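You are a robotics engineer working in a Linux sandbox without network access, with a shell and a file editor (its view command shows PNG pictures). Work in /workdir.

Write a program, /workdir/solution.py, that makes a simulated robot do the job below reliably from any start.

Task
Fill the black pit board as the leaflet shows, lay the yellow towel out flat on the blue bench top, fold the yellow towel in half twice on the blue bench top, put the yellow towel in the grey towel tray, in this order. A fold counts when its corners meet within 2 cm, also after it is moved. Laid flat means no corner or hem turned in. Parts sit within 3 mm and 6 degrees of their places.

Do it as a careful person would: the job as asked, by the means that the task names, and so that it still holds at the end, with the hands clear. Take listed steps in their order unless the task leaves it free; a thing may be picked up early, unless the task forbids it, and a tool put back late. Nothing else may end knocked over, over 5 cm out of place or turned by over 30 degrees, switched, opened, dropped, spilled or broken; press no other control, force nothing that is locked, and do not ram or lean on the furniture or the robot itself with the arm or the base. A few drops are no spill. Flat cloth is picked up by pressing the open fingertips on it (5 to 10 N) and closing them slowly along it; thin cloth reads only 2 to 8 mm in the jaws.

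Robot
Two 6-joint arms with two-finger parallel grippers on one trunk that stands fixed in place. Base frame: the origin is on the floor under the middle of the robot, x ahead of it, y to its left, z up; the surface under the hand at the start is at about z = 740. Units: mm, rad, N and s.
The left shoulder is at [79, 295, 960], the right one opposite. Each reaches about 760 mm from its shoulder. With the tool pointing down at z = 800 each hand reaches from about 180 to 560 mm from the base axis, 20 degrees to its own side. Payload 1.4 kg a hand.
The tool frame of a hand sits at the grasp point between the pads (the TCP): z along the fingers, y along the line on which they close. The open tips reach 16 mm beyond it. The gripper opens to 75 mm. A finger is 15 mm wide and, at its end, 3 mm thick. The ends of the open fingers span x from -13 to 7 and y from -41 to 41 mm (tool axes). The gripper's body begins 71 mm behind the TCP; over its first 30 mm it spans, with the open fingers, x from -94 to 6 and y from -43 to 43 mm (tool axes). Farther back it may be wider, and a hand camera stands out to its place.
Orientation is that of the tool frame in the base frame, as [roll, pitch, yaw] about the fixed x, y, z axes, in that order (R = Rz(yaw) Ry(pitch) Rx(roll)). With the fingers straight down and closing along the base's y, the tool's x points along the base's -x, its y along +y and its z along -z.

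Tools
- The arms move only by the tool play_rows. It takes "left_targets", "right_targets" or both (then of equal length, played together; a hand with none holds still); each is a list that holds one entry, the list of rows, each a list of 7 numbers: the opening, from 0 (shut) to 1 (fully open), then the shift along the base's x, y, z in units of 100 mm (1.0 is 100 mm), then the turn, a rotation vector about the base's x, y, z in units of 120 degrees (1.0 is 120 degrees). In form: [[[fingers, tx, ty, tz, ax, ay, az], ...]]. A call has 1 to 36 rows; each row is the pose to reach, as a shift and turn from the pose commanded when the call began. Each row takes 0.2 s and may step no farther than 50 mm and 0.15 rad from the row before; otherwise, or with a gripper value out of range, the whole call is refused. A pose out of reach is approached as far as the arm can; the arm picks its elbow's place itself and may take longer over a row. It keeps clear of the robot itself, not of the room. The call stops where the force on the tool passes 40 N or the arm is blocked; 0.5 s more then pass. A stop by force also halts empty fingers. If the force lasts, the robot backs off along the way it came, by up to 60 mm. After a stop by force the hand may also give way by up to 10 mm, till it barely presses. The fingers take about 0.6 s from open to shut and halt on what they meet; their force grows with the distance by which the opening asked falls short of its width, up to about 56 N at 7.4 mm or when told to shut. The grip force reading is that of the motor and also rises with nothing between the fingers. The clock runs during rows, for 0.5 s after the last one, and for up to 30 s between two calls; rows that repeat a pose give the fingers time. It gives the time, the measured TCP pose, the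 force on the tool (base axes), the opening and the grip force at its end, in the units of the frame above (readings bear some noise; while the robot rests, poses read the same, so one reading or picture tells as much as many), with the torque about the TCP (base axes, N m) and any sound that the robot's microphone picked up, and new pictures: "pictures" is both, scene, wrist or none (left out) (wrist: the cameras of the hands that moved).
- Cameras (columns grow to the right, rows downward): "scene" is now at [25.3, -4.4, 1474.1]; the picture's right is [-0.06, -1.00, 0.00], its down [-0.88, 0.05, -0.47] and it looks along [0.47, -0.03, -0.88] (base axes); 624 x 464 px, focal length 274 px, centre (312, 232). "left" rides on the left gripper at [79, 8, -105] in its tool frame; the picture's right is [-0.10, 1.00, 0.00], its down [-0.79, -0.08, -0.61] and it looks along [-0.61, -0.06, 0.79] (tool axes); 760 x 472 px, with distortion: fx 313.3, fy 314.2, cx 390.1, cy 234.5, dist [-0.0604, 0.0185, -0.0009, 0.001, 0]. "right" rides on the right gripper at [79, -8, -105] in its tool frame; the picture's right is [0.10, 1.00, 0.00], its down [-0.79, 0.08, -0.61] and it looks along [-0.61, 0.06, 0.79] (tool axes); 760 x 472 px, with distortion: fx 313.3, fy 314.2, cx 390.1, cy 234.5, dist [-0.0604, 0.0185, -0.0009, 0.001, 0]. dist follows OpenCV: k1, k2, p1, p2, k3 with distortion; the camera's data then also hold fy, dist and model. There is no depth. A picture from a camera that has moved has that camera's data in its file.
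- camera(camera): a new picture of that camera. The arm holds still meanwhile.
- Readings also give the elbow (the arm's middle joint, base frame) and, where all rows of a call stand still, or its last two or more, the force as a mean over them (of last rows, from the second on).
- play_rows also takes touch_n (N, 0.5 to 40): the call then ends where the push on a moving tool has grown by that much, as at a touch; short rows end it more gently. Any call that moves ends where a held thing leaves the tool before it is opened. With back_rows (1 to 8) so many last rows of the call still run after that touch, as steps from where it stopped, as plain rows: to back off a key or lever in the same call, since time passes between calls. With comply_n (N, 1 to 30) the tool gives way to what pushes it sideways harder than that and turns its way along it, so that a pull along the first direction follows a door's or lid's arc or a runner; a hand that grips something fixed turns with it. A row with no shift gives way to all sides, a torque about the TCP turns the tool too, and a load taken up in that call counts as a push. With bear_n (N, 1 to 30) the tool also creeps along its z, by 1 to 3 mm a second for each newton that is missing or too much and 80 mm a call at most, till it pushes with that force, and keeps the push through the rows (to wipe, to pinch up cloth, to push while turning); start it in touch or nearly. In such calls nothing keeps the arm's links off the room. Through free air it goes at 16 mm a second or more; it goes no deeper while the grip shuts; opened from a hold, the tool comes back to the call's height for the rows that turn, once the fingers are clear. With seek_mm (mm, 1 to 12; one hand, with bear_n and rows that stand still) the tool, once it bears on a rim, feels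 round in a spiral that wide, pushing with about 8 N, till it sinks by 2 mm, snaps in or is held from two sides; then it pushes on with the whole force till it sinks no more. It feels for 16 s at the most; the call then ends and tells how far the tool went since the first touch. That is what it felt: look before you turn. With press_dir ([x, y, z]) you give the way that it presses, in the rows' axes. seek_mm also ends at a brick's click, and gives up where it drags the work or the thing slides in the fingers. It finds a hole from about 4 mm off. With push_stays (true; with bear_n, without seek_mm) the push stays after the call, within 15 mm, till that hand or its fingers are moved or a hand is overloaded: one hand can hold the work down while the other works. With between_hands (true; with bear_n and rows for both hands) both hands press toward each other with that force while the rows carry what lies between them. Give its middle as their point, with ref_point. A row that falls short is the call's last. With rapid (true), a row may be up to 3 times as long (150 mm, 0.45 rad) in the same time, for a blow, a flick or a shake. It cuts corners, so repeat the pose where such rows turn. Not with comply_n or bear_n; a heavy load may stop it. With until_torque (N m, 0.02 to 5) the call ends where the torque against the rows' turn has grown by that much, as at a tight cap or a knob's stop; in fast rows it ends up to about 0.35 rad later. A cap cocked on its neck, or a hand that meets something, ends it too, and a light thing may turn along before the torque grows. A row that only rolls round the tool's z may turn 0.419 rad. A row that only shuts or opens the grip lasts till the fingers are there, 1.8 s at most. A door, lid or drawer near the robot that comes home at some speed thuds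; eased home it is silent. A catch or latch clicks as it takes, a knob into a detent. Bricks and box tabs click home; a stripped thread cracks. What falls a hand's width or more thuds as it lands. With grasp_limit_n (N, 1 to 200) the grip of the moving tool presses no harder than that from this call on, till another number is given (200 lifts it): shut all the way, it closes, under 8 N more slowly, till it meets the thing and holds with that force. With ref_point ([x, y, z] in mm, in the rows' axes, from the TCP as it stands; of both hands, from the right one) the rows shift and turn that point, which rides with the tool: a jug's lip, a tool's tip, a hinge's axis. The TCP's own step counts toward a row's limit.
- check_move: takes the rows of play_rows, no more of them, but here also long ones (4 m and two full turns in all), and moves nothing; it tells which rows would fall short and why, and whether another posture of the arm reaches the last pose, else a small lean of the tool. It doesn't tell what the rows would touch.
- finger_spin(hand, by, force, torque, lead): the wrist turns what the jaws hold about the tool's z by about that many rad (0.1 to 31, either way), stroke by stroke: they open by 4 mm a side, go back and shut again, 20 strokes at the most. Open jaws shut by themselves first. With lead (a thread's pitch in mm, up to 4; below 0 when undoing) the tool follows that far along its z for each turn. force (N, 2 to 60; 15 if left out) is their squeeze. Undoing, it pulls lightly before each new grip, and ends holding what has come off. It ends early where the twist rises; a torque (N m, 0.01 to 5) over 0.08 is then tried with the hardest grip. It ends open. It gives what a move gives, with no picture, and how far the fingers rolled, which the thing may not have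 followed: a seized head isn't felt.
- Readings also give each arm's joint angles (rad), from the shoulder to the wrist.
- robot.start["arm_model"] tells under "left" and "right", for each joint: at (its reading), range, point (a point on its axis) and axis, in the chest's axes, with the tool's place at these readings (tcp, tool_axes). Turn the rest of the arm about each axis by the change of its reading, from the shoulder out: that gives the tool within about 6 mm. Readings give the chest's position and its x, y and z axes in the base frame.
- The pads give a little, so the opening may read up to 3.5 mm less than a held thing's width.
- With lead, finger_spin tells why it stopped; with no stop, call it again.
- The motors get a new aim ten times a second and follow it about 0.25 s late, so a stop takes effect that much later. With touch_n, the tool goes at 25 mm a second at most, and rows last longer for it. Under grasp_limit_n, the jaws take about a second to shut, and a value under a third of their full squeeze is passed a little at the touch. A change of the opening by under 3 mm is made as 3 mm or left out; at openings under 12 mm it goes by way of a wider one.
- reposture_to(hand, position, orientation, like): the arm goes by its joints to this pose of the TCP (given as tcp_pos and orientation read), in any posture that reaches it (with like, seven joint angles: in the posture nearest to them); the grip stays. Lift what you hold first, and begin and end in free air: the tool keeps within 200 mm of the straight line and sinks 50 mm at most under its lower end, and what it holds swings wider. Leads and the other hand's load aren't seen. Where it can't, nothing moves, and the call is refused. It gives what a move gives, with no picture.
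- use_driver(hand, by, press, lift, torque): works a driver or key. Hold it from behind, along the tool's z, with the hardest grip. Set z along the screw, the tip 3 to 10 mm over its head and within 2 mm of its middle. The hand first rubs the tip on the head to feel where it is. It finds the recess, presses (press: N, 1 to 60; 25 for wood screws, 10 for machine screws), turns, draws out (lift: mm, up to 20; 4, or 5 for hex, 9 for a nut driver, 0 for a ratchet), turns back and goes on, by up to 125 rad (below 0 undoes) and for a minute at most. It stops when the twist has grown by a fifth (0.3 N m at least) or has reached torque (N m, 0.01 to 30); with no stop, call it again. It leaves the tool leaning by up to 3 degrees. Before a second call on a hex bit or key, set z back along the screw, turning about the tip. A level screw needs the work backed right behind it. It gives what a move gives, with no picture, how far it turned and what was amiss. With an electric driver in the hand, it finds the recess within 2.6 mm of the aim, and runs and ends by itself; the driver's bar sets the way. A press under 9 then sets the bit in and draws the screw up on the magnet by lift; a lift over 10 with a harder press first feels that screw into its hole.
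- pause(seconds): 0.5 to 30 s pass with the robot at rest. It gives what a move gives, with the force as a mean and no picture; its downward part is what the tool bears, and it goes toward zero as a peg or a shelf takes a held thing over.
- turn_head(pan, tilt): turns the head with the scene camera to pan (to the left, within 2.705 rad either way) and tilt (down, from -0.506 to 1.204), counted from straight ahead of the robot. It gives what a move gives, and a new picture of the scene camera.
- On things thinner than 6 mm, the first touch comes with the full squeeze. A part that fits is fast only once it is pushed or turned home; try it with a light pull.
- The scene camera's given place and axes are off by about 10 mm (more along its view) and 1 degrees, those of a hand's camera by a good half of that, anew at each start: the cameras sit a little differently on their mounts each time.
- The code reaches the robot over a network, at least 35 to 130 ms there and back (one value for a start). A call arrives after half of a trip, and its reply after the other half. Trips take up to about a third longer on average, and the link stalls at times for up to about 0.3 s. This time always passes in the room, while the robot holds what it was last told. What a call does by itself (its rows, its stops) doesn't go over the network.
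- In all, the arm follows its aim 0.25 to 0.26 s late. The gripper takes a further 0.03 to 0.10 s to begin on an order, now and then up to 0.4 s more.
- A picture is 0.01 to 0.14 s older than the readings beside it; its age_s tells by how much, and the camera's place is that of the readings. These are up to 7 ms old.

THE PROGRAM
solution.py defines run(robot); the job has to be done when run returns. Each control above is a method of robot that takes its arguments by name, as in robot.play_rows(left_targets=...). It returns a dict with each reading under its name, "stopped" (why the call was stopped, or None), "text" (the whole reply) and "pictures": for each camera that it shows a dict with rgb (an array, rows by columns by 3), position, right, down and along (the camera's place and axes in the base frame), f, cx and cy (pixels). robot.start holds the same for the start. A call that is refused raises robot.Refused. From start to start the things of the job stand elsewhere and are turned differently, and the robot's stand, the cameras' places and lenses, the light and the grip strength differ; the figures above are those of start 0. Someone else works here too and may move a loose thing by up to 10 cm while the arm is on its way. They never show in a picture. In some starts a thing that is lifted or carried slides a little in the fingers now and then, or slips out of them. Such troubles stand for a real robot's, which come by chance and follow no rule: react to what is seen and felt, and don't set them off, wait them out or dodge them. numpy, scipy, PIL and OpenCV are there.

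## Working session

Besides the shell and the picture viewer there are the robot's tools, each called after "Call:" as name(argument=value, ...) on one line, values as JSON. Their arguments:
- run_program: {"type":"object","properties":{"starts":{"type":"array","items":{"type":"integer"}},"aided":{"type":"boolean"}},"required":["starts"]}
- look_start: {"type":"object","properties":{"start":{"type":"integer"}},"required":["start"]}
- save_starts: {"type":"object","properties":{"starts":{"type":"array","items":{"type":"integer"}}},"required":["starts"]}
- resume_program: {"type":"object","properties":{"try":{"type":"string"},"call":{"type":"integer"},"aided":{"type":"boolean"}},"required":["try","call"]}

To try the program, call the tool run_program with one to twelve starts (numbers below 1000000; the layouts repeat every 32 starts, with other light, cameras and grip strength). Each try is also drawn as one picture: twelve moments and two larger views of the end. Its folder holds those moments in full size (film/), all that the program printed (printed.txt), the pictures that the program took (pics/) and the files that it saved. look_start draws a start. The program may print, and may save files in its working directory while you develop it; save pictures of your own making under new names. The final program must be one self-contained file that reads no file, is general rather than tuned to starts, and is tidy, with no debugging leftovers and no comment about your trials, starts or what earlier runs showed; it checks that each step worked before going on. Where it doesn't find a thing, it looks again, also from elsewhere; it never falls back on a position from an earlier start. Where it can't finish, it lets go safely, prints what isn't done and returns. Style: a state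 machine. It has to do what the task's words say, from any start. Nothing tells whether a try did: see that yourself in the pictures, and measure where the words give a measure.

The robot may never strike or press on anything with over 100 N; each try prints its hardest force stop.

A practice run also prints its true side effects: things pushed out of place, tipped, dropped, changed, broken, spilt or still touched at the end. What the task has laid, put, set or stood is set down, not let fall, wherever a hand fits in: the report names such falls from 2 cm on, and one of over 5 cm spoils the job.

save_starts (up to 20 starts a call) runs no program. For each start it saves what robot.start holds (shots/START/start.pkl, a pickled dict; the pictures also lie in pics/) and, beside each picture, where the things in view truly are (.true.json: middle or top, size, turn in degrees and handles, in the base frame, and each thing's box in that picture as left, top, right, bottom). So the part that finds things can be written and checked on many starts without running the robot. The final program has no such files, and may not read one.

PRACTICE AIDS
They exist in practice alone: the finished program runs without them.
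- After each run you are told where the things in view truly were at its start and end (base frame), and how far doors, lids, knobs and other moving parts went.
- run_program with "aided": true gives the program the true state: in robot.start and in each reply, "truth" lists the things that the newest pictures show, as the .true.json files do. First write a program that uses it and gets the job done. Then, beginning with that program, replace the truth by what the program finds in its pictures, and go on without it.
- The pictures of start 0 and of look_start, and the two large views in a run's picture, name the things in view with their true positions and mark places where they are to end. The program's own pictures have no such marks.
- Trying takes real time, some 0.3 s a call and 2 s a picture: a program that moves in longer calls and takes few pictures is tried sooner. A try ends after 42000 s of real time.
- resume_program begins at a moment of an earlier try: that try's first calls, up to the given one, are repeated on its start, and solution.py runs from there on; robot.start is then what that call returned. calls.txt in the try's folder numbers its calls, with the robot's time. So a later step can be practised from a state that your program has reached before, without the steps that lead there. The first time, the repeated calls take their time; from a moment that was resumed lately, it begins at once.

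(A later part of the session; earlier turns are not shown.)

```bash
cd /workdir; cat src/70_parts.py
```

```text
# ---------------------------------------------------------------- handling the parts

PAD = np.array([-1.5, 0.0, 9.5])
PLAY = 12.0
SQUEEZE = 45
LEANS = range(-20, 41, 10)


Style = collections.namedtuple("Style", "lean skew roll grip", defaults=(0, 0, 0))
Style.__doc__ = "How to take a part: the hand's lean, turn off the part's axis and roll about it; which grip of a pen."


def holding(point, heading, lean, floor=-math.inf, roll=0.0, width=0.0):
    """The tool pose with the pads at a point, or as near over it as the fingertips stay above a floor."""
    T = pose(point, rz(heading) @ rx(roll) @ ry(math.pi - lean)) @ pose(-PAD)
    lowest = apply(T, [[x, y * width / 2, 16.2] for x in (-5.5, 6.5) for y in (-1, 1)])[:, 2].min()
    return shifted(T, UP * max(0.0, floor - lowest))


def grasps(part, T, style):
    """Tool poses for taking a part that rests at T. A ring that has fallen over is taken by its flange."""
    turn, lean = part.spot(T)[1] + rad(style.skew), rad(style.lean)
    if isinstance(part, Pen):
        point = apply(T, [0, 0, part.grips[style.grip]])
        return [holding(point, turn, lean, point[2] - part.width / 2 + 1.5, rad(style.roll), part.width)]
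    headings = turn + np.radians(np.arange(90, 450, 60 if part.period < rad(90) else 20))
    if part.rest(T) is part.rests[0]:
        return [holding(T[:3, 3], heading, lean, max(T[2, 3], BENCH - 1) + part.flange + 2) for heading in headings]
    on_side, point = part.rest(T) is part.rests[2], apply(T, [0, 0, part.flange / 2])
    return [holding(point, heading, lean) for heading in ([turn, turn + math.pi] if on_side else headings)]


def makeshift_styles(part):
    """All ways to take a part just to move it, and what each costs."""
    if isinstance(part, Pen):
        styles = itertools.product((-15, 0, 15, 30), (0, 180), (0, -12, 12, -22, 22, -32, 32), (0, 1))
    else:
        styles = itertools.product(range(-45, 46, 5), (0,) if part.has_fallen() else (0, -15, 15, 30))
    styles = [Style(*style) for style in styles]
    return {s: abs(s.lean - 15) / 30 + abs(wrap(s.skew, 180)) / 15 + abs(s.roll) / 10 for s in styles}


def resting_holds(part, style):
    """A part's poses in a hand that has taken it off the bench."""
    T = part.at([0, 0], 0)
    return [inv(grasp) @ T for grasp in grasps(part, T, style)]


def upright_holds(part, lean):
    """A part's poses in a hand that can seat it. A pen is gripped across its clip's direction."""
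    if isinstance(part, Pen):
        return [inv(holding([0, 0, part.grips[1]], rad(heading), rad(lean))) for heading in (90, -90)]
    return resting_holds(part, Style(lean))


def hands_apart(part, giving, taking):
    """The gap between two hands that hold one part so."""
    return gap_between(*(placed(inv(hold), hand_balls(part.width + 2 * PLAY)) for hold in (giving, taking)))


def fitting_styles(part, leans):
    """The ways to take a part after which it can be seated with one of these leans, and what each costs."""
    if isinstance(part, Ring):
        return {Style(lean): cost for lean, cost in leans.items()}
    styles = {}
    for style in [Style(lean, skew) for lean in LEANS for skew in (0, 180)]:
        gaps = {lean: hands_apart(part, resting_holds(part, style)[0], upright_holds(part, lean)[0]) for lean in leans}
        styles[style] = abs(style.lean - 15) / 20 + min(leans[lean] + crowding(gaps[lean]) for lean in leans)
    return styles


class Handler:
    """Takes the parts off the bench and seats them on the board."""

    def __init__(self, mover):
        self.mover, self.rig, self.scene, self.arms = mover, mover.rig, mover.scene, mover.arms

    def handiest(self, arm, choices, clearance, width, rise):
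        """The best of some (cost, tool pose, ...) choices that the arm can come down to from `rise` above."""

        def tightness(choice):
            return crowding(min(clearance(shifted(choice[1], UP * z), width, True, False) for z in (0, rise / 2, rise)))

        def effort(T):
            return max(strain(arm, T), strain(arm, shifted(T, UP * rise))) + self.mover.whim(T)

        return least_costly([(cost + effort(T), T, *more) for cost, T, *more in choices], tightness)

    def seating(self, arm, part, hold):
        """The best (cost, tool pose, the part's pose on the board) for a part that is held so, or None."""
        board, choices = self.scene.board, []
        taken = [other.seat[:3, 3] for other in self.scene.seated()]
        for seat, turn in itertools.product(part.seats, range(0, 360, 15)):
            if all(norm(seat - other) > 10 for other in taken):
                place = pose(seat, rz(rad(turn)))
                unlike = isinstance(part, Ring) and abs(wrap(rad(turn), part.period)) > 0.01
                far_first = 8 - norm(apply(board.T, seat) - shoulder(arm.hand)) / 100
                choices.append((0.8 * unlike + far_first, board.T @ place @ inv(hold), place))
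        return self.handiest(arm, choices, self.mover.room(arm, part, other=False), part.width + 9, part.depth + 22)

    def seating_leans(self, part):
        """The arm that is to seat a part, and what each lean of its hand costs there."""
        for arm in self.by_nearness(self.scene.board.middle()):
            seatings = {lean: self.seating(arm, part, upright_holds(part, lean)[0]) for lean in LEANS}
            costs = {lean: best[0] + abs(lean - 15) / 20 for lean, best in seatings.items() if best}
            if costs:
                return arm, costs
        raise Trouble(f"the place of the {part.name} is out of reach")

    def by_nearness(self, point):
        return sorted(self.arms.values(), key=lambda arm: norm(point - shoulder(arm.hand)))

    def best_grasp(self, arm, part, styles, T=None, but=()):
        """The best (cost, tool pose, style) for taking a part, given what each style costs later, or None."""
        T, choices = part.T if T is None else T, []
        for style, cost in styles.items():
            for G in grasps(part, T, style):
                askance = 0 if part.rest(T) is part.rests[0] else 5 * (1 - G[:3, 2] @ T[:3, 2])
                choices.append((cost + askance + arm.distance(G) / 6, G, style))
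        return self.handiest(arm, choices, self.mover.room(arm, part, *but, other=False), part.girth(T) + PLAY, 40)

    def is_covered(self, part):
        """Whether the towel lies on a part, or so near it that the fingers would catch the cloth."""

        def can_take(*but):
            return any(self.best_grasp(arm, part, makeshift_styles(part), but=but) for arm in self.arms.values())

        return self.scene.covers(part) or not can_take() and can_take(self.scene.heap)

    def recognise(self, view, part, close=False):
        """Update a resting part's pose from a hand's picture; tells whether it was seen."""
        fit = resting_fit(view.among(self.scene.things(part)), part, part.T)
        if not close and (fit.share < 0.75 or fit.count < 30):
            other = self.scene.find(view, part, part.spot()[0], least=0.45)
            fit = other if other and other.share > fit.share else fit
        if fit.share < 0.4 or fit.count < 25:
            return False
        part.T = fit.T
        return True

    def confirm(self, part, first):
        """Get a close look at a resting part, with a certain arm if that can; tells whether it is there."""
        for arm, distances in ((first, (230, 280, 340)), (first, (400, 330, 460)), (self.mover.other(first), (300, 400))):
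            view = self.mover.look_at(arm, part.middle(), distances)
            if view and self.recognise(view, part):
                return True
        part.T = None
        return False

    def locate(self, part, first):
        """Tells whether a part rests where it was seen or, failing that, anywhere else on the bench."""
        if part.T is not None and self.confirm(part, first):
            return True
        middle = self.scene.bench.T[1, 3]
        spots = [np.array([x, middle + y, BENCH]) for x in (200, 520) for y in (420, 140, -140, -420)]
        for spot in sorted(spots, key=lambda spot: abs(spot[1] - first.T[1, 3]) + spot[0]):
            view = self.mover.look_at(self.by_nearness(spot)[0], spot, (380, 320, 460))
            fit = view and self.scene.find(view, part, least=0.45)
            if fit:
                part.T = fit.T
                if self.confirm(part, first):
                    return True
        return False

    def inspect(self, part, first):
        if not self.locate(part, first):
            raise Trouble(f"the {part.name} is nowhere to be seen")

    def picker(self, part):
        """The arm that is to take a part off the bench; a pen changes hands before it is seated."""
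        seater = self.seating_leans(part)[0]
        return self.mover.other(seater) if isinstance(part, Pen) else seater

    def fetch(self, part):
        """Get a part that has been located into the hand that is to seat it; gives that arm."""
        (seater, leans), picker = self.seating_leans(part), self.picker(part)
        styles = fitting_styles(part, leans)
        if not self.best_grasp(picker, part, styles):
            self.bring_nearer(part, picker, styles)
        self.pick(picker, part, styles)
        if picker.width > part.width + 1.5:
            raise Trouble(f"the {part.name} does not sit square in the jaws")
        if picker is not seater:
            self.hand_over(picker, seater, leans)
        return seater

    def set_upright(self, part):
        """Turn a ring that has fallen over, by passing it from hand to hand."""
        styles = makeshift_styles(part)
        for giver in self.by_nearness(part.middle()):
            if self.best_grasp(giver, part, styles):
                taker = self.mover.other(giver)
                self.pick(giver, part, styles)
                self.hand_over(giver, taker, {lean: abs(lean - 20) / 20 for lean in LEANS})
                return self.put_aside(taker)
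        raise Trouble(f"the {part.name} cannot be taken where it has fallen")

    def bring_nearer(self, part, picker, styles):
        """Move a part to where it can be taken in one of the styles."""
        anyhow = makeshift_styles(part)
        for arm in self.by_nearness(part.middle()):
            if self.best_grasp(arm, part, anyhow):
                self.pick(arm, part, anyhow)
                self.put_aside(arm, lambda T: self.best_grasp(picker, part, styles, T))
                return self.inspect(part, picker)
        raise Trouble(f"the {part.name} cannot be taken where it lies")

    def hover(self, arm, part, styles):
        """Get over a resting part and see that it is still there; gives the pose for taking it."""
        rest = part.rest(part.T)
        for _ in range(4):
            best = self.best_grasp(arm, part, styles)
            if not best:
                raise Trouble(f"the {part.name} cannot be taken where it lies")
            self.mover.travel(arm, shifted(best[1], UP * 40), margin=20)
            seen = self.recognise(self.rig.hand_view(arm), part, close=True)
            if not seen:
                self.inspect(part, arm)
            if part.rest(part.T) is not rest:
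                raise Trouble(f"the {part.name} does not lie as it seemed to")
            grasp = min(grasps(part, part.T, best[2]), key=lambda G: strides(G, best[1]))
            if seen and norm(grasp[:3, 3] - best[1][:3, 3]) < 16 and strides(grasp, best[1]) < 4.5:
                return grasp
        raise Trouble(f"the {part.name} does not keep still")

    def pick(self, arm, part, styles):
        """Take a part off the bench in one of the styles; higher up where the jaws meet its flange."""
        width = part.girth(part.T)
        arm.opening = width + PLAY + 8
        grasp = self.hover(arm, part, styles)
        arm.opening = width + PLAY
        self.rig.settle({arm: shifted(grasp, UP * 22)}, tries=1)
        self.rig.settle({arm: shifted(grasp, UP * 6)}, tries=1, speed=0.3)
        for rise in (0, 4, 8):
            self.rig.settle({arm: shifted(grasp, UP * rise)}, within=1.5, tries=2, speed=0.2)
            self.rig.grip({arm: 0}, grasp_limit_n=SQUEEZE)
            if arm.width < width + 6.5:
                break
            self.rig.grip({arm: width + PLAY + 4}, grasp_limit_n=200)
        self.note_hold(arm, part)
        self.rig.lift({arm: UP * 25})
        self.check_hold(arm)

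    def note_hold(self, arm, part):
        """Reckon with a part in the jaws, which have set it square between them."""
        hold = inv(arm.T) @ part.T
        axis = hold[:3, 2]
        hold = pose(hold[:3, 3], rotm(np.cross(axis, unit(axis * [1, 0, 1]))) @ hold[:3, :3])
        gripped = apply(hold, [0, 0, (PAD - hold[:3, 3]) @ hold[:3, 2]])
        arm.held, arm.hold = part, shifted(hold, [0, -gripped[1], 0])
        self.check_hold(arm)

    def check_hold(self, arm):
        part = arm.held
        part.T = arm.T @ arm.hold
        if not part.width - 5 < arm.width < part.widest + 3:
            arm.held, part.T = None, part.at(*part.spot())
            raise Trouble(f"the {part.name} is not in the jaws")

    def refit_hold(self, arm, view):
        """Measure how the part sits in the jaws."""
        part, fits = arm.held, []
        view, pad = view.among(self.scene.things(part)), arm.T @ pose(PAD)
        solids = [moved(solid, pose(-PAD) @ arm.hold) for solid in part.solids]
        for shift, tip in ((0, 0), (5, 0), (0, 8), (0, -8)):
            T = pad @ pose([0, 0, shift], ry(rad(tip)))
            fits.append(Fit([view], solids, T, [3, 0.5, 3, 1, 5, 1], pad, (14, 8, 5, 3, 2), BENCH_BLUE))
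            if fits[-1].share > 0.8:
                break
        best = max(fits, key=lambda fit: fit.count)
        if best.share > 0.5 and best.count > 25:
            arm.hold = inv(arm.T) @ best.T @ pose(-PAD) @ arm.hold
        self.check_hold(arm)

    def meeting(self, giver, taker, leans):
        """The best (cost, giver's pose, taker's pose, taker's hold) for passing a part on, low over the bench."""
        part, choices = giver.held, []
        backs = {giver: pose([0, 0, -50]), taker: pose([0, 0, -part.clear - 12])}
        holds = [(cost, hold) for lean, cost in leans.items() for hold in upright_holds(part, lean)]
        holds = [(cost + crowding(hands_apart(part, giver.hold, hold), 1.0), hold) for cost, hold in holds]
        holds = sorted(holds, key=lambda entry: entry[0])[: 4 if isinstance(part, Pen) else 24]
        turns = Rotation.random(1500, random_state=0).as_matrix()
        turns = turns[turns[:, 2, 2] < 0.2]
        places = itertools.cycle(itertools.product((300, 370), (-120, -40, 40), (830, 870, 930, 1000)))
        for R, place in zip(turns, places):
            G = pose(place, R)
            own = strain(giver, G) + (place[2] - 830) / 60 + giver.distance(G) / 8 + self.mover.whim(G)
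            for cost, hold in holds if own < 10 else ():
                T = G @ giver.hold @ inv(hold)
                apart = strain(taker, T @ backs[taker]) + strain(giver, G @ backs[giver])
                choices.append((own + cost + max(strain(taker, T), apart), G, T, hold))
        rooms = {arm: self.mover.room(arm, other=False) for arm in (giver, taker)}

        def tightness(choice):
            G, T, wide = choice[1], choice[2], max(giver.width, part.width) + 2 * PLAY
            around = [rooms[a](P @ back, wide) for a, P in ((giver, G), (taker, T)) for back in (pose(), backs[a])]
            arms = gap_between(giver.balls(G, wide, False), taker.balls(T, wide))
            return crowding(min(around) - 12) + crowding(arms, 1.0)

        return least_costly(choices, tightness)

    def hand_over(self, giver, taker, leans):
        """Pass a part to the other hand, which takes it from its upper end."""
        part = giver.held
        self.refit_hold(giver, self.rig.hand_view(giver))
        best = self.meeting(giver, taker, leans)
        if not best:
            raise Trouble(f"the hands cannot meet to pass the {part.name}")
        hold, taker.opening = best[3], part.width + 2 * PLAY
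        self.mover.travel(giver, best[1], margin=20)
        self.refit_hold(giver, self.rig.hand_view(giver))
        self.mover.travel(taker, part.T @ inv(hold) @ pose([0, 0, -part.clear - 12]), margin=20)
        for back in (part.clear - 25, 20, 0):
            self.check_hold(giver)
            view = self.rig.hand_view(taker).among(self.scene.things(part) + gripper(giver.T, giver.width))
            guess = slide(view, part.solids, [part.T], 30, BENCH_BLUE)[:1] or [(0, part.T)]
            fit = Fit([view], part.solids, guess[0][1], [4, 4, 4, 1.5, 1.5, 1.5], part.T, behind=BENCH_BLUE)
            part.T = fit.T if fit.share > 0.5 and fit.count > 25 else part.T
            self.rig.settle({taker: part.T @ inv(hold) @ pose([0, 0, -back])}, 1.5, 1 if back else 2, 0.3)
        self.rig.grip({taker: 0}, grasp_limit_n=SQUEEZE)
        self.note_hold(taker, part)
        self.rig.grip({giver: giver.width + 2 * PLAY}, grasp_limit_n=200)
        giver.held = None
        self.rig.straight({giver: giver.T @ pose([0, 0, -50])}, 0.5)
        self.check_hold(taker)
        self.mover.step_aside(giver)

    def lower(self, arm, goal):
        """Let the held part down in steps till it stalls, as the soft joints lag; gives how far it is from the goal."""
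        owed = 0.0
        for _ in range(8):
            height = arm.T[2, 3] - goal[2, 3]
            if height < 1.5 or arm.force[2] > 5 or owed > 18:
                break
            aim = max(height - 14, -1.5)
            self.rig.settle({arm: shifted(goal, UP * aim)}, tries=1, speed=0.2)
            owed += arm.T[2, 3] - goal[2, 3] - aim
        return arm.T[2, 3] - goal[2, 3]

    def let_go(self, arm, rise):
        part, arm.held = arm.held, None
        self.rig.grip({arm: max(arm.width, part.width) + 9}, grasp_limit_n=200)
        self.rig.settle({arm: shifted(arm.T, UP * rise)}, within=10, tries=2)

    def put_aside(self, arm, suits=lambda T: True):
        """Set the part in the jaws down on a free spot of the bench, as near to its usual rest as the hand allows."""
        part, choices = arm.held, []
        low, high = self.scene.bounds()
        ways = [(4 * k, rest) for k, rest in enumerate(part.rests)]
        if isinstance(part, Pen):
            ways = [(slant / 2, part.rests[0] @ pose(R=ry(rad(-slant)))) for slant in (0, 20, 40, 60)]
        for x, y, turn in itertools.product(range(250, 480, 45), range(-280, 281, 70), range(0, 360, 30)):
            if x > low[0] + part.radius + 15 and low[1] + 100 < y < high[1] - 100:
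                for cost, rest in ways:
                    T = part.at([x, y], rad(turn), rest) @ pose(R=rz(-bearing(arm.hold[2, :2])))
                    choices.append((abs(x - 340) / 100 + abs(y) / 150 + cost, T @ inv(arm.hold), T))
        clearance, things = self.mover.room(arm, other=False), self.scene.obstacles(part)

        def tightness(choice):
            room = min(clearance(choice[1], arm.width + 10, True, False), gap(placed(choice[2], part.balls), things) - 25)
            return crowding(room) if room < 3 or suits(choice[2]) else math.inf

        choices = [(c + max(strain(arm, G), strain(arm, shifted(G, UP * 40))), G, T) for c, G, T in choices]
        best = least_costly(choices, tightness)
        if not best:
            raise Trouble(f"there is no free spot for the {part.name}")
        self.mover.travel(arm, shifted(best[1], UP * 25), margin=20)
        self.lower(arm, best[1])
        part.T = part.at(*part.spot(best[2]), part.rest(best[2]))
        self.let_go(arm, 50)

    def sight_seat(self, arm):
        """Look at the board and at the part in the jaws, in one picture; tells whether the board was seen."""
        view, board = self.rig.hand_view(arm), self.scene.board
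        self.check_hold(arm)
        fit = self.mover.refit(view, board, reach=0) or self.mover.refit(view, board, reach=50)
        if fit:
            board.T = fit.T
        if isinstance(arm.held, Ring):
            self.refit_hold(arm, view)
        return fit is not None

    def over_seat(self, arm, place, height):
        return self.scene.board.T @ shifted(place, UP * height) @ inv(arm.hold)

    def approach_seat(self, arm):
        """Carry the part in the jaws to above its place, wherever the board is by then; gives that place."""
        part, board = arm.held, self.scene.board
        for _ in range(4):
            best = self.seating(arm, part, arm.hold)
            if not best:
                raise Trouble(f"the {part.name} cannot be seated as it is held")
            self.mover.travel(arm, self.over_seat(arm, best[2], part.depth + 40), margin=20)
            if not self.sight_seat(arm):
                self.mover.find_board(arm)
            elif norm(part.T[:2, 3] - (board.T @ best[2])[:2, 3]) < 20:
                return best[2]
        raise Trouble("the board does not keep still")

    def insert(self, arm, place, feel):
        """Line the part up over its place and let it down, feeling round if need be; tells whether it went home."""
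        part = arm.held
        for height in (14, 9, 7, 7, 7):
            self.rig.settle({arm: self.over_seat(arm, place, part.depth + height)}, tries=1, speed=0.35)
            if not self.sight_seat(arm):
                return False
            miss = (inv(self.scene.board.T @ place) @ part.T)[:3, 3] - UP * part.depth
            if norm(miss[:2]) < 1.0 and miss[2] < 13:
                break
        home = self.over_seat(arm, place, 0)
        if self.lower(arm, home) > part.leeway and feel:
            self.rig.press([arm], 6, 2, seek_mm=5)
            self.rig.ease_off(arm)
            self.lower(arm, home)
        self.check_hold(arm)
        miss = (inv(self.scene.board.T @ place) @ part.T)[:3, 3]
        return miss[2] < part.leeway and norm(miss[:2]) < 12

    def seat(self, arm):
        """Set the part in the jaws on its peg or into its tube, and let go.

        A pen is seen end on, so its slant in the jaws is unsure: each attempt allows for another.
        """
        part, hold = arm.held, arm.hold
        for attempt, slant in enumerate((0, -2.3, 2.3, -4.6, 4.6)):
            if isinstance(part, Pen):
                arm.hold = pose(PAD, ry(rad(slant))) @ pose(-PAD) @ hold
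            place = self.approach_seat(arm)
            if self.insert(arm, place, attempt > 0 and isinstance(part, Ring)):
                part.seat = place
                return self.let_go(arm, part.clear)
            self.rig.lift({arm: UP * (part.depth + 20)})
        raise Trouble(f"the {part.name} did not go home")

    def at_home(self, view, part):
        """How much of a seated part's outline shows where it should; None if too little of it is in sight."""
        view = view.among(self.scene.things(part))
        crisp = [solid for solid in part.solids if not solid.shiny]
        fit = Fit([view], crisp, part.T, [1, 1, 1, 2, 2, 20], reaches=(4, 3, 2), behind=BENCH_BLUE)
        return fit.share if len(fit.edges[0][3]) > 14 else None

    def astray(self, parts):
        """Those of the parts, thought seated, that no view of the board shows in their places."""
        board, doubts = self.scene.board, {part: [] for part in parts}
        arm = self.by_nearness(board.middle())[0]
        self.mover.find_board(arm)
        seen_from = []
        for T in self.mover.viewpoints(arm, board.middle(), (260, 320, 380), margin=50):
            if doubts and len(seen_from) < 4 and all(strides(T, other) > 4 for other in seen_from):
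                seen_from.append(T)
                self.mover.travel(arm, T)
                view = self.rig.hand_view(arm)
                fit = self.mover.refit(view, board)
                if fit:
                    board.T = fit.T
                    shares = {part: self.at_home(view, part) for part in doubts}
                    doubts = {part: doubts[part] + [s] * (s is not None) for part, s in shares.items() if (s or 0) < 0.4}
        return [part for part, shares in doubts.items() if len(shares) > 1]
```

```bash
cd /workdir; cat src/50_arms.py src/60_moving.py
```

```text
# ---------------------------------------------------------------- the arms and their motion

FULL_OPENING = 75.0
JOINT_WEIGHTS = np.array([3.0, 3.0, 2.5, 1.5, 1.0, 0.8])


def finger_points():
    """Points on the left finger's skin, with its pad at y = 0."""
    points = []
    for z in (16, 10, 3, -5, -14, -24, -35, -46, -58, -70):
        edge, thin = (np.interp(-z, (-16, 2.4, 27, 55), v) for v in ((-5.5, -21, -43, -58), (2, 4.2, 10, 20)))
        thick = np.interp(-z, (-16, 12, 48), (3, 7, 22))
        shares = np.linspace(0, 1, 2 + int((8 - edge) / 14))
        points += [[edge + s * (8 - edge), thin + s * (thick - thin), z, 0] for s in shares]
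        points += [[edge, 0, z, 0], [8, 0, z, 0]]
    return np.array(points, float)


FINGER_BALLS = finger_points()
HAND_BALLS = np.array(
    [[x, y, -87, 21] for x in (-78, -44, -10) for y in (-27, 0, 27)]
    + [[-44, 0, -125, 47], [-44, 0, -166, 50], [25, 0, -115, 16], [55, 0, -115, 16], [87, 0, -115, 22]],
    float,
)


def hand_balls(width):
    finger = FINGER_BALLS + [0, width / 2, 0, 0]
    return np.vstack([finger, finger * [1, -1, 1, 1], HAND_BALLS])


def placed(T, balls):
    """Balls, given as rows of x, y, z and radius, moved by T."""
    return np.c_[apply(T, balls[:, :3]), balls[:, 3]]


def gap(balls, things, most=80.0):
    """The least distance between some balls and (solids, pose) pairs."""
    for solids, T in things:
        local = (balls[:, :3] - T[:3, 3]) @ T[:3, :3]
        low, high = (local - balls[:, 3:]).min(0), (local + balls[:, 3:]).max(0)
        for solid in solids:
            if np.maximum(low - solid.high, solid.low - high).max() < most:
                outside = (local @ solid.planes[:, :3].T + solid.planes[:, 3]).max(1)
                most = min(most, (outside - balls[:, 3]).min())
    return most


def gap_between(balls, others):
    return (cdist(balls[:, :3], others[:, :3]) - balls[:, 3:] - others[:, 3]).min()


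def elbow_room(hand, T):
    """How far a hand stays from its own shoulder and upper arm."""
    base, elbow = (F[:3, 3] for F in frames(hand, angles_for(hand, T))[:2])
    upper_arm = np.c_[np.linspace(base, elbow, 7), np.full(7, 48)]
    column = np.c_[np.linspace(shoulder(hand), shoulder(hand) - UP * 90, 4), np.full(4, 62)]
    return gap_between(placed(T, HAND_BALLS), np.vstack([upper_arm, column]))


def between(A, B, share):
    turn = rotm(share * rotvec(B[:3, :3] @ A[:3, :3].T))
    return pose(A[:3, 3] + share * (B[:3, 3] - A[:3, 3]), turn @ A[:3, :3])


def strides(A, B):
    """How many rows at full speed lie between two poses."""
    d = offset(A, B)
    return max(norm(d[:3]) / 45, norm(d[3:]) / 0.135)


def line(A, B, steps=8):
    return [between(A, B, share) for share in np.linspace(0, 1, steps + 1)[1:]]


class Arm:
    """What an arm reads and was told, how its true pose differs from that, and what it holds."""

    def __init__(self, hand, reply):
        self.hand = hand
        self.offsets, self.sag, self.shift = np.zeros(6), np.full(3, rad(0.3)), np.zeros(3)
        self.mount = CAMERA_MOUNT[hand]
        self.opening, self.held, self.hold = FULL_OPENING, None, None
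        self.note(reply)
        self.aim = self.read

    def note(self, reply):
        turn = Rotation.from_euler("xyz", reply[self.hand + "_orientation"]).as_matrix()
        self.read = pose(reply[self.hand + "_tcp_pos"], turn)
        self.angles = angles_for(self.hand, self.read)
        self.width = reply[self.hand + "_gripper_width"]
        self.force = np.array(reply[self.hand + "_ft_force"])

    def slack(self, angles):
        """How far the true joint angles lie from the ones that are read."""
        return self.offsets + np.r_[0, self.sag * weight_torques(angles), 0, 0]

    def true(self, read):
        angles = angles_for(self.hand, read)
        return shifted(frames(self.hand, angles + self.slack(angles))[-1], self.shift)

    def angles_at(self, T):
        """The joint angles that are read at a true pose."""
        angles = angles_for(self.hand, shifted(T, -self.shift))
        return angles - self.slack(angles - self.slack(angles))

    def reading_at(self, T):
        return frames(self.hand, self.angles_at(T))[-1]

    @property
    def T(self):
        return self.true(self.read)

    def leeway(self, T):
        """How far the joints are from their limits at a true pose (rad)."""
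        angles = self.angles_at(T)
        return min((angles - LOWEST).min(), (HIGHEST - angles).min())

    def distance(self, T):
        """How far the joints have to turn to get to a pose."""
        return norm((self.angles_at(T) - self.angles) * JOINT_WEIGHTS)

    def sweep(self, A, B, steps=None):
        """The true poses on the way from A to B when all joints turn evenly."""
        a, b = (angles_for(self.hand, shifted(T, -self.shift)) for T in (A, B))
        shares = np.linspace(0, 1, 1 + (steps or max(2, math.ceil(abs(b - a) @ [16, 16, 12, 7, 5, 4]))))[1:]
        return [shifted(frames(self.hand, a + share * (b - a))[-1], self.shift) for share in shares]

    def balls(self, T, width=None, loaded=True):
        """Balls that cover the arm, and what it holds, at a true pose."""
        parts = [hand_balls(max(self.width, self.opening) if width is None else width)]
        if loaded and self.held is not None:
            parts.append(placed(self.hold, self.held.balls))
        angles = angles_for(self.hand, shifted(T, -self.shift))
        base, elbow, wrist = (F[:3, 3] + self.shift for F in frames(self.hand, angles)[:3])
        links = [[*(elbow + s * (wrist - elbow)), 55] for s in (0, 0.25, 0.5, 0.75, 1)] + [[*(base + elbow) / 2, 55]]
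        return np.vstack([placed(T, np.vstack(parts)), links])


class Rig:
    """Plays paths of true tool poses on the robot and takes its pictures."""

    def __init__(self, robot):
        self.robot = robot
        self.arms = {hand: Arm(hand, robot.start) for hand in SIDE}
        self.head_error = np.eye(4)

    def call(self, control, **arguments):
        try:
            reply = getattr(self.robot, control)(**arguments)
        except self.robot.Refused as refusal:
            raise Trouble(f"the robot refused a move: {refusal}")
        for arm in self.arms.values():
            if arm.hand + "_tcp_pos" in reply:
                arm.note(reply)
        return reply

    def play(self, paths, speed=1.0, rest=0, trust=0.0, **options):
        """Follow paths of equal length in step; tells whether the robot stopped short.

        With trust 1 the rows count from where the arms were read, which takes out their lag.
        """
        nodes = {}
        if any(arm.leeway(T) < -0.15 for arm in paths for T in paths[arm]):
            raise Trouble("a pose is out of reach")
        for arm, path in paths.items():
            arm.aim = between(arm.aim, arm.read, trust)
            nodes[arm] = [arm.aim] + [arm.reading_at(T) for T in path]
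        lengths = np.max([[strides(A, B) for A, B in zip(n, n[1:])] for n in nodes.values()], axis=0)
        run = np.r_[0, np.cumsum(lengths + 1e-6)]
        count = max(1, math.ceil(run[-1] / speed - 0.01))
        marks = np.linspace(0, 1, count + 1)[1:]
        if count > 2:
            marks = np.cumsum(np.r_[0.5, np.ones(count - 1), 0.5]) / count
        places = np.interp(np.r_[marks, np.ones(rest)] * run[-1], run, np.arange(len(run)))
        rows = {arm: [pose_along(n, place) for place in places] for arm, n in nodes.items()}
        for first in range(0, len(places), 36):
            if self.send({arm: r[first : first + 36] for arm, r in rows.items()}, **options):
                return True
        return False

    def send(self, rows, openings=None, **options):
        for arm, poses in rows.items():
            widths = openings[arm] if openings else [arm.opening] * len(poses)
            options[arm.hand + "_targets"] = [[as_row(arm.aim, T, w) for T, w in zip(poses, widths)]]
        reply = self.call("play_rows", pictures="none", **options)
        stopped = reply["stopped"] or "out of reach" in reply["text"]
        for arm, poses in rows.items():
            arm.aim = arm.read if stopped else poses[-1]
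        return stopped

    def straight(self, goals, speed=1.0, **options):
        return self.play({arm: line(arm.true(arm.aim), T) for arm, T in goals.items()}, speed, **options)

    def settle(self, goals, within=1.0, tries=3, speed=0.5):
        """Go straight to nearby poses and correct the lag of the soft joints."""
        for _ in range(tries):
            if all(norm(offset(arm.T, T) * [1, 1, 1, 60, 60, 60]) < within for arm, T in goals.items()):
                return
            if self.play({arm: line(arm.T, T) for arm, T in goals.items()}, speed, trust=1.0):
                raise Trouble("the arm met something")

    def grip(self, openings, rows=1, **options):
        """Set the jaws, in so many even steps."""
        steps = {arm: np.linspace(arm.opening, width, rows + 1)[1:] for arm, width in openings.items()}
        for arm, width in openings.items():
            arm.opening = width
        return self.send({arm: [arm.aim] * rows for arm in openings}, steps, **options)

    def press(self, arms, force, rows, **options):
        """Creep down till the hands bear with a force; the aims are unknown until they lift again."""
        return self.send({arm: [arm.aim] * rows for arm in arms}, bear_n=force, press_dir=[0, 0, -1], **options)

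    def ease_off(self, arm):
        """Take the load off a hand that presses, till it begins to rise."""
        height = arm.T[2, 3]
        for _ in range(6):
            if arm.T[2, 3] < height + 1:
                self.send({arm: [shifted(arm.aim, UP * 8)]})
        arm.aim = arm.read

    def lift(self, shifts):
        """Raise hands that press on something, and take the aims from where they come to rest."""
        starts = {arm: arm.true(arm.aim) for arm in shifts}
        self.play({arm: [within_reach(arm, T, shifted(T, shifts[arm]))] for arm, T in starts.items()}, 0.4)
        for arm in shifts:
            arm.aim = arm.read

    def hand_view(self, arm):
        picture = self.call("camera", camera=arm.hand)["pictures"][arm.hand]
        return View(picture, arm.T @ arm.mount, gripper(arm.T, arm.width))

    def head_view(self):
        picture = self.call("camera", camera="scene")["pictures"]["scene"]
        axes = Rotation.from_matrix(np.array([picture["right"], picture["down"], picture["along"]]).T).as_matrix()
        return View(picture, pose(picture["position"], axes) @ self.head_error)


def within_reach(arm, start, goal):
    """The last pose on the straight line to a goal that the arm can take."""
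    return [start, *itertools.takewhile(lambda T: arm.leeway(T) > -0.02, line(start, goal))][-1]


def pose_along(nodes, place):
    k = min(int(place), len(nodes) - 2)
    return between(nodes[k], nodes[k + 1], place - k)


def as_row(start, T, width):
    turn = rotvec(T[:3, :3] @ start[:3, :3].T) / rad(120)
    return [float(v) for v in (min(1, max(0, width / FULL_OPENING)), *(T[:3, 3] - start[:3, 3]) / 100, *turn)]


def parked(hand):
    """A pose in which the arm hides nothing of the bench from the head."""
    return tool([280, 300 * SIDE[hand], 1300], 0, rad(90))
# ---------------------------------------------------------------- getting about without touching

SIGHT_LINE = unit([-0.33, 0.0, 0.94])
ARMS_APART = 22
WHIMS = np.arange(9) + 2.0


def strain(arm, T):
    """How awkward a pose is for the arm; infinite where it cannot be held."""
    leeway, elbow = arm.leeway(T), arm.angles_at(T)[2]
    return math.inf if leeway < 0.04 or elbow < 0.6 else max(0, 0.3 - leeway) * 5 + max(0, 1.1 - elbow) * 4


def crowding(clearance, least=3.0):
    return math.inf if clearance < least else max(0, 12 - clearance) / 4


def least_costly(choices, surcharge):
    """The best of some (cost, ...) choices, or None; the surcharge is only reckoned for those that can win."""
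    best = (math.inf,)
    for choice in sorted(choices, key=lambda choice: choice[0]):
        if choice[0] >= best[0]:
            break
        best = min(best, (choice[0] + surcharge(choice), *choice[1:]), key=lambda choice: choice[0])
    return best if best[0] < math.inf else None


def shortest_way(arm, poses, is_clear):
    """The poses along the shortest clear route from the first pose to the second, by way of the others."""
    angles = [arm.angles_at(T) * JOINT_WEIGHTS for T in poses]
    lengths, legs = cdist(angles, angles) + 0.05, {}
    while True:
        before = shortest_path(lengths, indices=0, return_predecessors=True)[1]
        if before[1] < 0:
            return None
        route = [1]
        while route[0] != 0:
            route.insert(0, before[route[0]])
        for leg in zip(route, route[1:]):
            if leg not in legs:
                legs[leg] = arm.sweep(poses[leg[0]], poses[leg[1]])
                if not all(is_clear(T) for T in legs[leg]):
                    lengths[leg] = 0
                    break
        else:
            return [T for leg in zip(route, route[1:]) for T in legs[leg]]


def aside(hand):
    """Where an arm waits while the other works."""
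    return tool([330, 290 if hand == "left" else -380, 1040], 0, rad(30))


class Mover:
    """Chooses poses and ways for the arms that keep clear of the scene and of each other."""

    def __init__(self, rig, scene):
        self.rig, self.scene, self.arms = rig, scene, rig.arms
        self.misses = 0

    def whim(self, T):
        """A cost for a pose that changes with each miss, so that a step is not tried the same way again."""
        return self.misses and min(self.misses, 3) * (1 + math.sin(self.misses * 2.1 + T[:3, :3].ravel() @ WHIMS)) / 2

    def other(self, arm):
        return self.arms[OTHER[arm.hand]]

    def room(self, arm, *but, other=True):
        """A function that gives the arm's clearance at a pose; with low, the fingers may be down at the bench."""
        things = self.scene.obstacles(arm.held, self.other(arm).held, *but)
        mate = self.other(arm).balls(self.other(arm).T) if other else None

        def clearance(T, width=None, low=False, loaded=True):
            balls = arm.balls(T, width, loaded)
            heights = (balls[:, 2] - balls[:, 3])[balls[:, 3] > (15 if low else -1)] - BENCH
            most = min(75.0, heights.min())
            if T[0, 3] < 350:
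                read = arm.reading_at(T)
                most = gap(arm.balls(read, width, False), [(PLATFORM, pose())], min(most, 4 * elbow_room(arm.hand, read)))
            return gap(balls, things, min(most, gap_between(balls, mate) - ARMS_APART) if other else most)

        return clearance

    def way(self, arm, goal, margin, but=()):
        """The shortest clear way through a few raised poses; a tight start or end is left as fast as can be."""
        clearance, start = self.room(arm, *but), arm.true(arm.aim)
        ends = [(T, clearance(T)) for T in (start, goal)]
        vias = [shifted(T, [-0.2 * rise, 0, rise]) for T in (start, goal) for rise in (30, 70, 130, 210)]
        vias += [shifted(start, UP * 50), start @ pose([0, 0, -50])]
        halfway = arm.sweep(start, goal, 2)[0]
        vias += [shifted(halfway, [dx, 0, rise]) for dx in (-70, 0, 70) for rise in (40, 110, 200)]
        vias += [aside(arm.hand), tool([380, 180 * SIDE[arm.hand], 1000], 0, rad(20))]
        poses = [start, goal] + [T for T in vias if arm.leeway(T) > 0.02]
        for grace in (0, 50):

            def is_clear(T):
                gone = [max(0, norm(offset(E, T) * [1, 1, 1, 100, 100, 100]) - grace) for E, _ in ends]
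                return clearance(T) > min(margin, *(left - 1 - grace / 20 + d / 5 for (_, left), d in zip(ends, gone)))

            way = shortest_way(arm, poses, is_clear)
            if way:
                return way
        raise Trouble("there is no clear way for the arm")

    def travel(self, arm, goal, margin=25, but=(), rest=1, alone=True):
        """Go to a pose by a clear way; when the arm works alone, the other makes room for it."""
        other = self.other(arm)
        if alone and not other.held and gap_between(arm.balls(goal), other.balls(other.T)) < 60 + ARMS_APART:
            self.step_aside(other)
        if self.rig.play({arm: self.way(arm, goal, margin, but)}, 0.75 if arm.held else 1.0, rest, trust=0.5):
            raise Trouble("the arm was stopped on its way")

    def step_aside(self, arm):
        if norm(arm.T[:3, 3] - aside(arm.hand)[:3, 3]) > 40:
            if self.rig.play({arm: self.way(arm, aside(arm.hand), 25)}, trust=0.5):
                raise Trouble("the arm was stopped on its way")

    def park(self):
        """Raise both arms out of the head's sight."""
        ways = {arm: self.way(arm, parked(hand), 25) for hand, arm in self.arms.items()}
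        count = max(len(way) for way in ways.values())
        ways = {arm: [pose_along([arm.T] + way, s) for s in np.linspace(0, len(way), count + 1)[1:]] for arm, way in ways.items()}
        if self.rig.play(ways, trust=0.5):
            raise Trouble("the arms were stopped on their way up")

    def viewpoints(self, arm, target, distances, leans=(-20, 0, 15, 30, 45), margin=30):
        """Poses from which the hand's camera sees a point, the handiest first."""
        clearance, choices = self.room(arm, other=False), []
        for k, distance in enumerate(distances):
            for lean, heading in itertools.product(leans, range(-160, 161, 20)):
                T = tool(target, rad(heading), rad(lean))
                T = shifted(T, -T[:3, :3] @ (arm.mount[:3, 3] + distance * SIGHT_LINE))
                angles = arm.angles_at(T)
                if angles[2] > 0.85 and arm.leeway(T) > 0.08:
                    choices.append((arm.distance(T) + abs(lean - 15) / 30 + abs(angles[5]) + k + self.whim(T), T))
        for _, T in sorted(choices, key=lambda choice: choice[0]):
            eye = apply(T, arm.mount[:3, 3])
            blocked = first_hit(self.scene.things(), eye, unit(target - eye)[None])[0][0] < norm(target - eye) - 60
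            if not blocked and clearance(T) > margin:
                yield T

    def look_at(self, arm, target, distances, **options):
        """A picture of a point from the hand's camera, or None where the arm cannot get a view."""
        for T in self.viewpoints(arm, target, distances, **options):
            self.travel(arm, T)
            return self.rig.hand_view(arm)
        return None

    def refit(self, view, thing, spread=(6, 6, 5, 1.2, 1.2, 1.2), reach=30):
        """The outline of the board or the tray in a hand's picture, starting from where it was last seen."""
        seated = self.scene.seated() if thing is self.scene.board else []
        view = view.among(self.scene.things(thing, *seated))
        solids = thing.solids + [moved(solid, part.seat) for part in seated for solid in part.solids]
        guesses = [thing.T]
        if reach:
            tries = [thing.T @ pose([0, 0, z], rz(rad(a))) for a, z in ((0, 0), (-4, 0), (4, 0), (0, 14), (0, -14))]
            guesses = [T for _, T in slide(view, solids, tries, reach, BENCH_BLUE)[:1]]
        fits = [Fit([view], solids, T, spread, thing.T, (10, 6, 4, 3, 2), BENCH_BLUE) for T in guesses]
        return fits[0] if fits and fits[0].share > 0.6 and fits[0].count > 50 else None

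    def find_board(self, first):
        """Find the board again from farther off; gives the view that shows it."""
        board = self.scene.board
        for arm, distances in ((first, (340, 400, 280)), (self.other(first), (400, 480, 560))):
            view = self.look_at(arm, board.middle(), distances, margin=50)
            fit = view and self.refit(view, board, (40, 40, 8, 2, 2, 10), 60)
            if view and not fit:
                fit = self.scene.find(view, board, board.spot()[0], least=0.5)
            if fit:
                board.T = fit.T
                return view
        raise Trouble("the board is not to be seen")


# ---------------------------------------------------------------- calibration


def find_mount(rig, arm):
    """Where the hand's camera really sits, from the outline of the fingers in its picture."""
    view = rig.hand_view(arm)
    view.T, view.things = CAMERA_MOUNT[arm.hand], []
    solids = [moved(s, pose([0, side * arm.width / 2, 0])) for side in (1, -1) for s in FINGERS[side]] + PALM
    guesses = [pose(-view.T[:3, 2] * d) for d in range(-30, 36, 5)]
    guess = pose(slide(view, solids, guesses, 50, ANY_BACKDROP)[0][1][:3, 3])
    fit = Fit([view], solids, guess, [8, 8, 10, 0.3, 0.3, 0.3], pose(), (12, 8, 5, 3, 2), ANY_BACKDROP)
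    if fit.share < 0.6:
        raise Trouble("the fingers are unclear in the hand's picture")
    arm.mount = inv(fit.T) @ view.T


def sightings(mover, arm, thing, count):
    """See a thing from poses that differ widely; (reading, its pose in the tool frame and on the bench, weights)."""
    poses = list(mover.viewpoints(arm, thing.middle(), (290, 350, 420, 500, 580, 660), range(0, 76, 15), 60))
    angles = np.reshape([arm.angles_at(T) for T in poses], (-1, 6)) * [1.5, 1.5, 1, 1, 1, 0.5]
    nearness = np.array([np.clip(1.5 - norm(T[:3, 3] - thing.middle()) / 500, 0.2, 1) for T in poses])
    chosen = [0] if poses else []
    while len(chosen) < min(count + 3, len(poses)):
        chosen.append((cdist(angles, angles[chosen]).min(1) * nearness).argmax())
    planned, spare, found = chosen[:count], chosen[count:], []
    doubt = np.diag([0.3] * 3 + [0.001] * 3) * (1 if thing is mover.scene.board else 4)
    while planned:
        k = min(planned, key=lambda k: arm.distance(poses[k]))
        planned.remove(k)
        mover.travel(arm, poses[k], margin=60, rest=2)
        fit = mover.refit(mover.rig.hand_view(arm), thing, (40, 40, 40, 6, 6, 6), 90)
        if fit and fit.count > 100:
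            found.append((arm.read, inv(arm.T) @ fit.T, thing.T, np.linalg.cholesky(inv(fit.cov / 4 + doubt**2)).T))
        elif spare:
            planned.append(spare.pop(0))
    return found


def calibrate(arm, seen):
    """Find the joint offsets, the sag and the shift of an arm that make its sightings agree with the head's."""
    if len(seen) < 2:
        raise Trouble(f"the {arm.hand} hand has seen too little to calibrate its arm")

    def residuals(x):
        arm.offsets, arm.sag, arm.shift = rad(2.5) * x[:6], rad(0.3) + rad(0.12) * x[6:9], [12, 9, 4] * x[9:12]
        twist, misses = pose(R=rotm(rad(0.25) * x[12:])), [x]
        for read, relative, T, weights in seen:
            miss = weights @ offset(arm.true(read) @ twist @ relative, T)
            misses.append(miss / (1 + miss @ miss / 60) ** 0.25)
        return np.concatenate(misses)

    x = least_squares(residuals, np.zeros(15), max_nfev=25).x
    if np.median(abs(residuals(x)[len(x) :])) > 3:
        raise Trouble(f"the sightings of the {arm.hand} hand do not agree")
    arm.mount = pose(R=rotm(rad(0.25) * x[12:])) @ arm.mount
```

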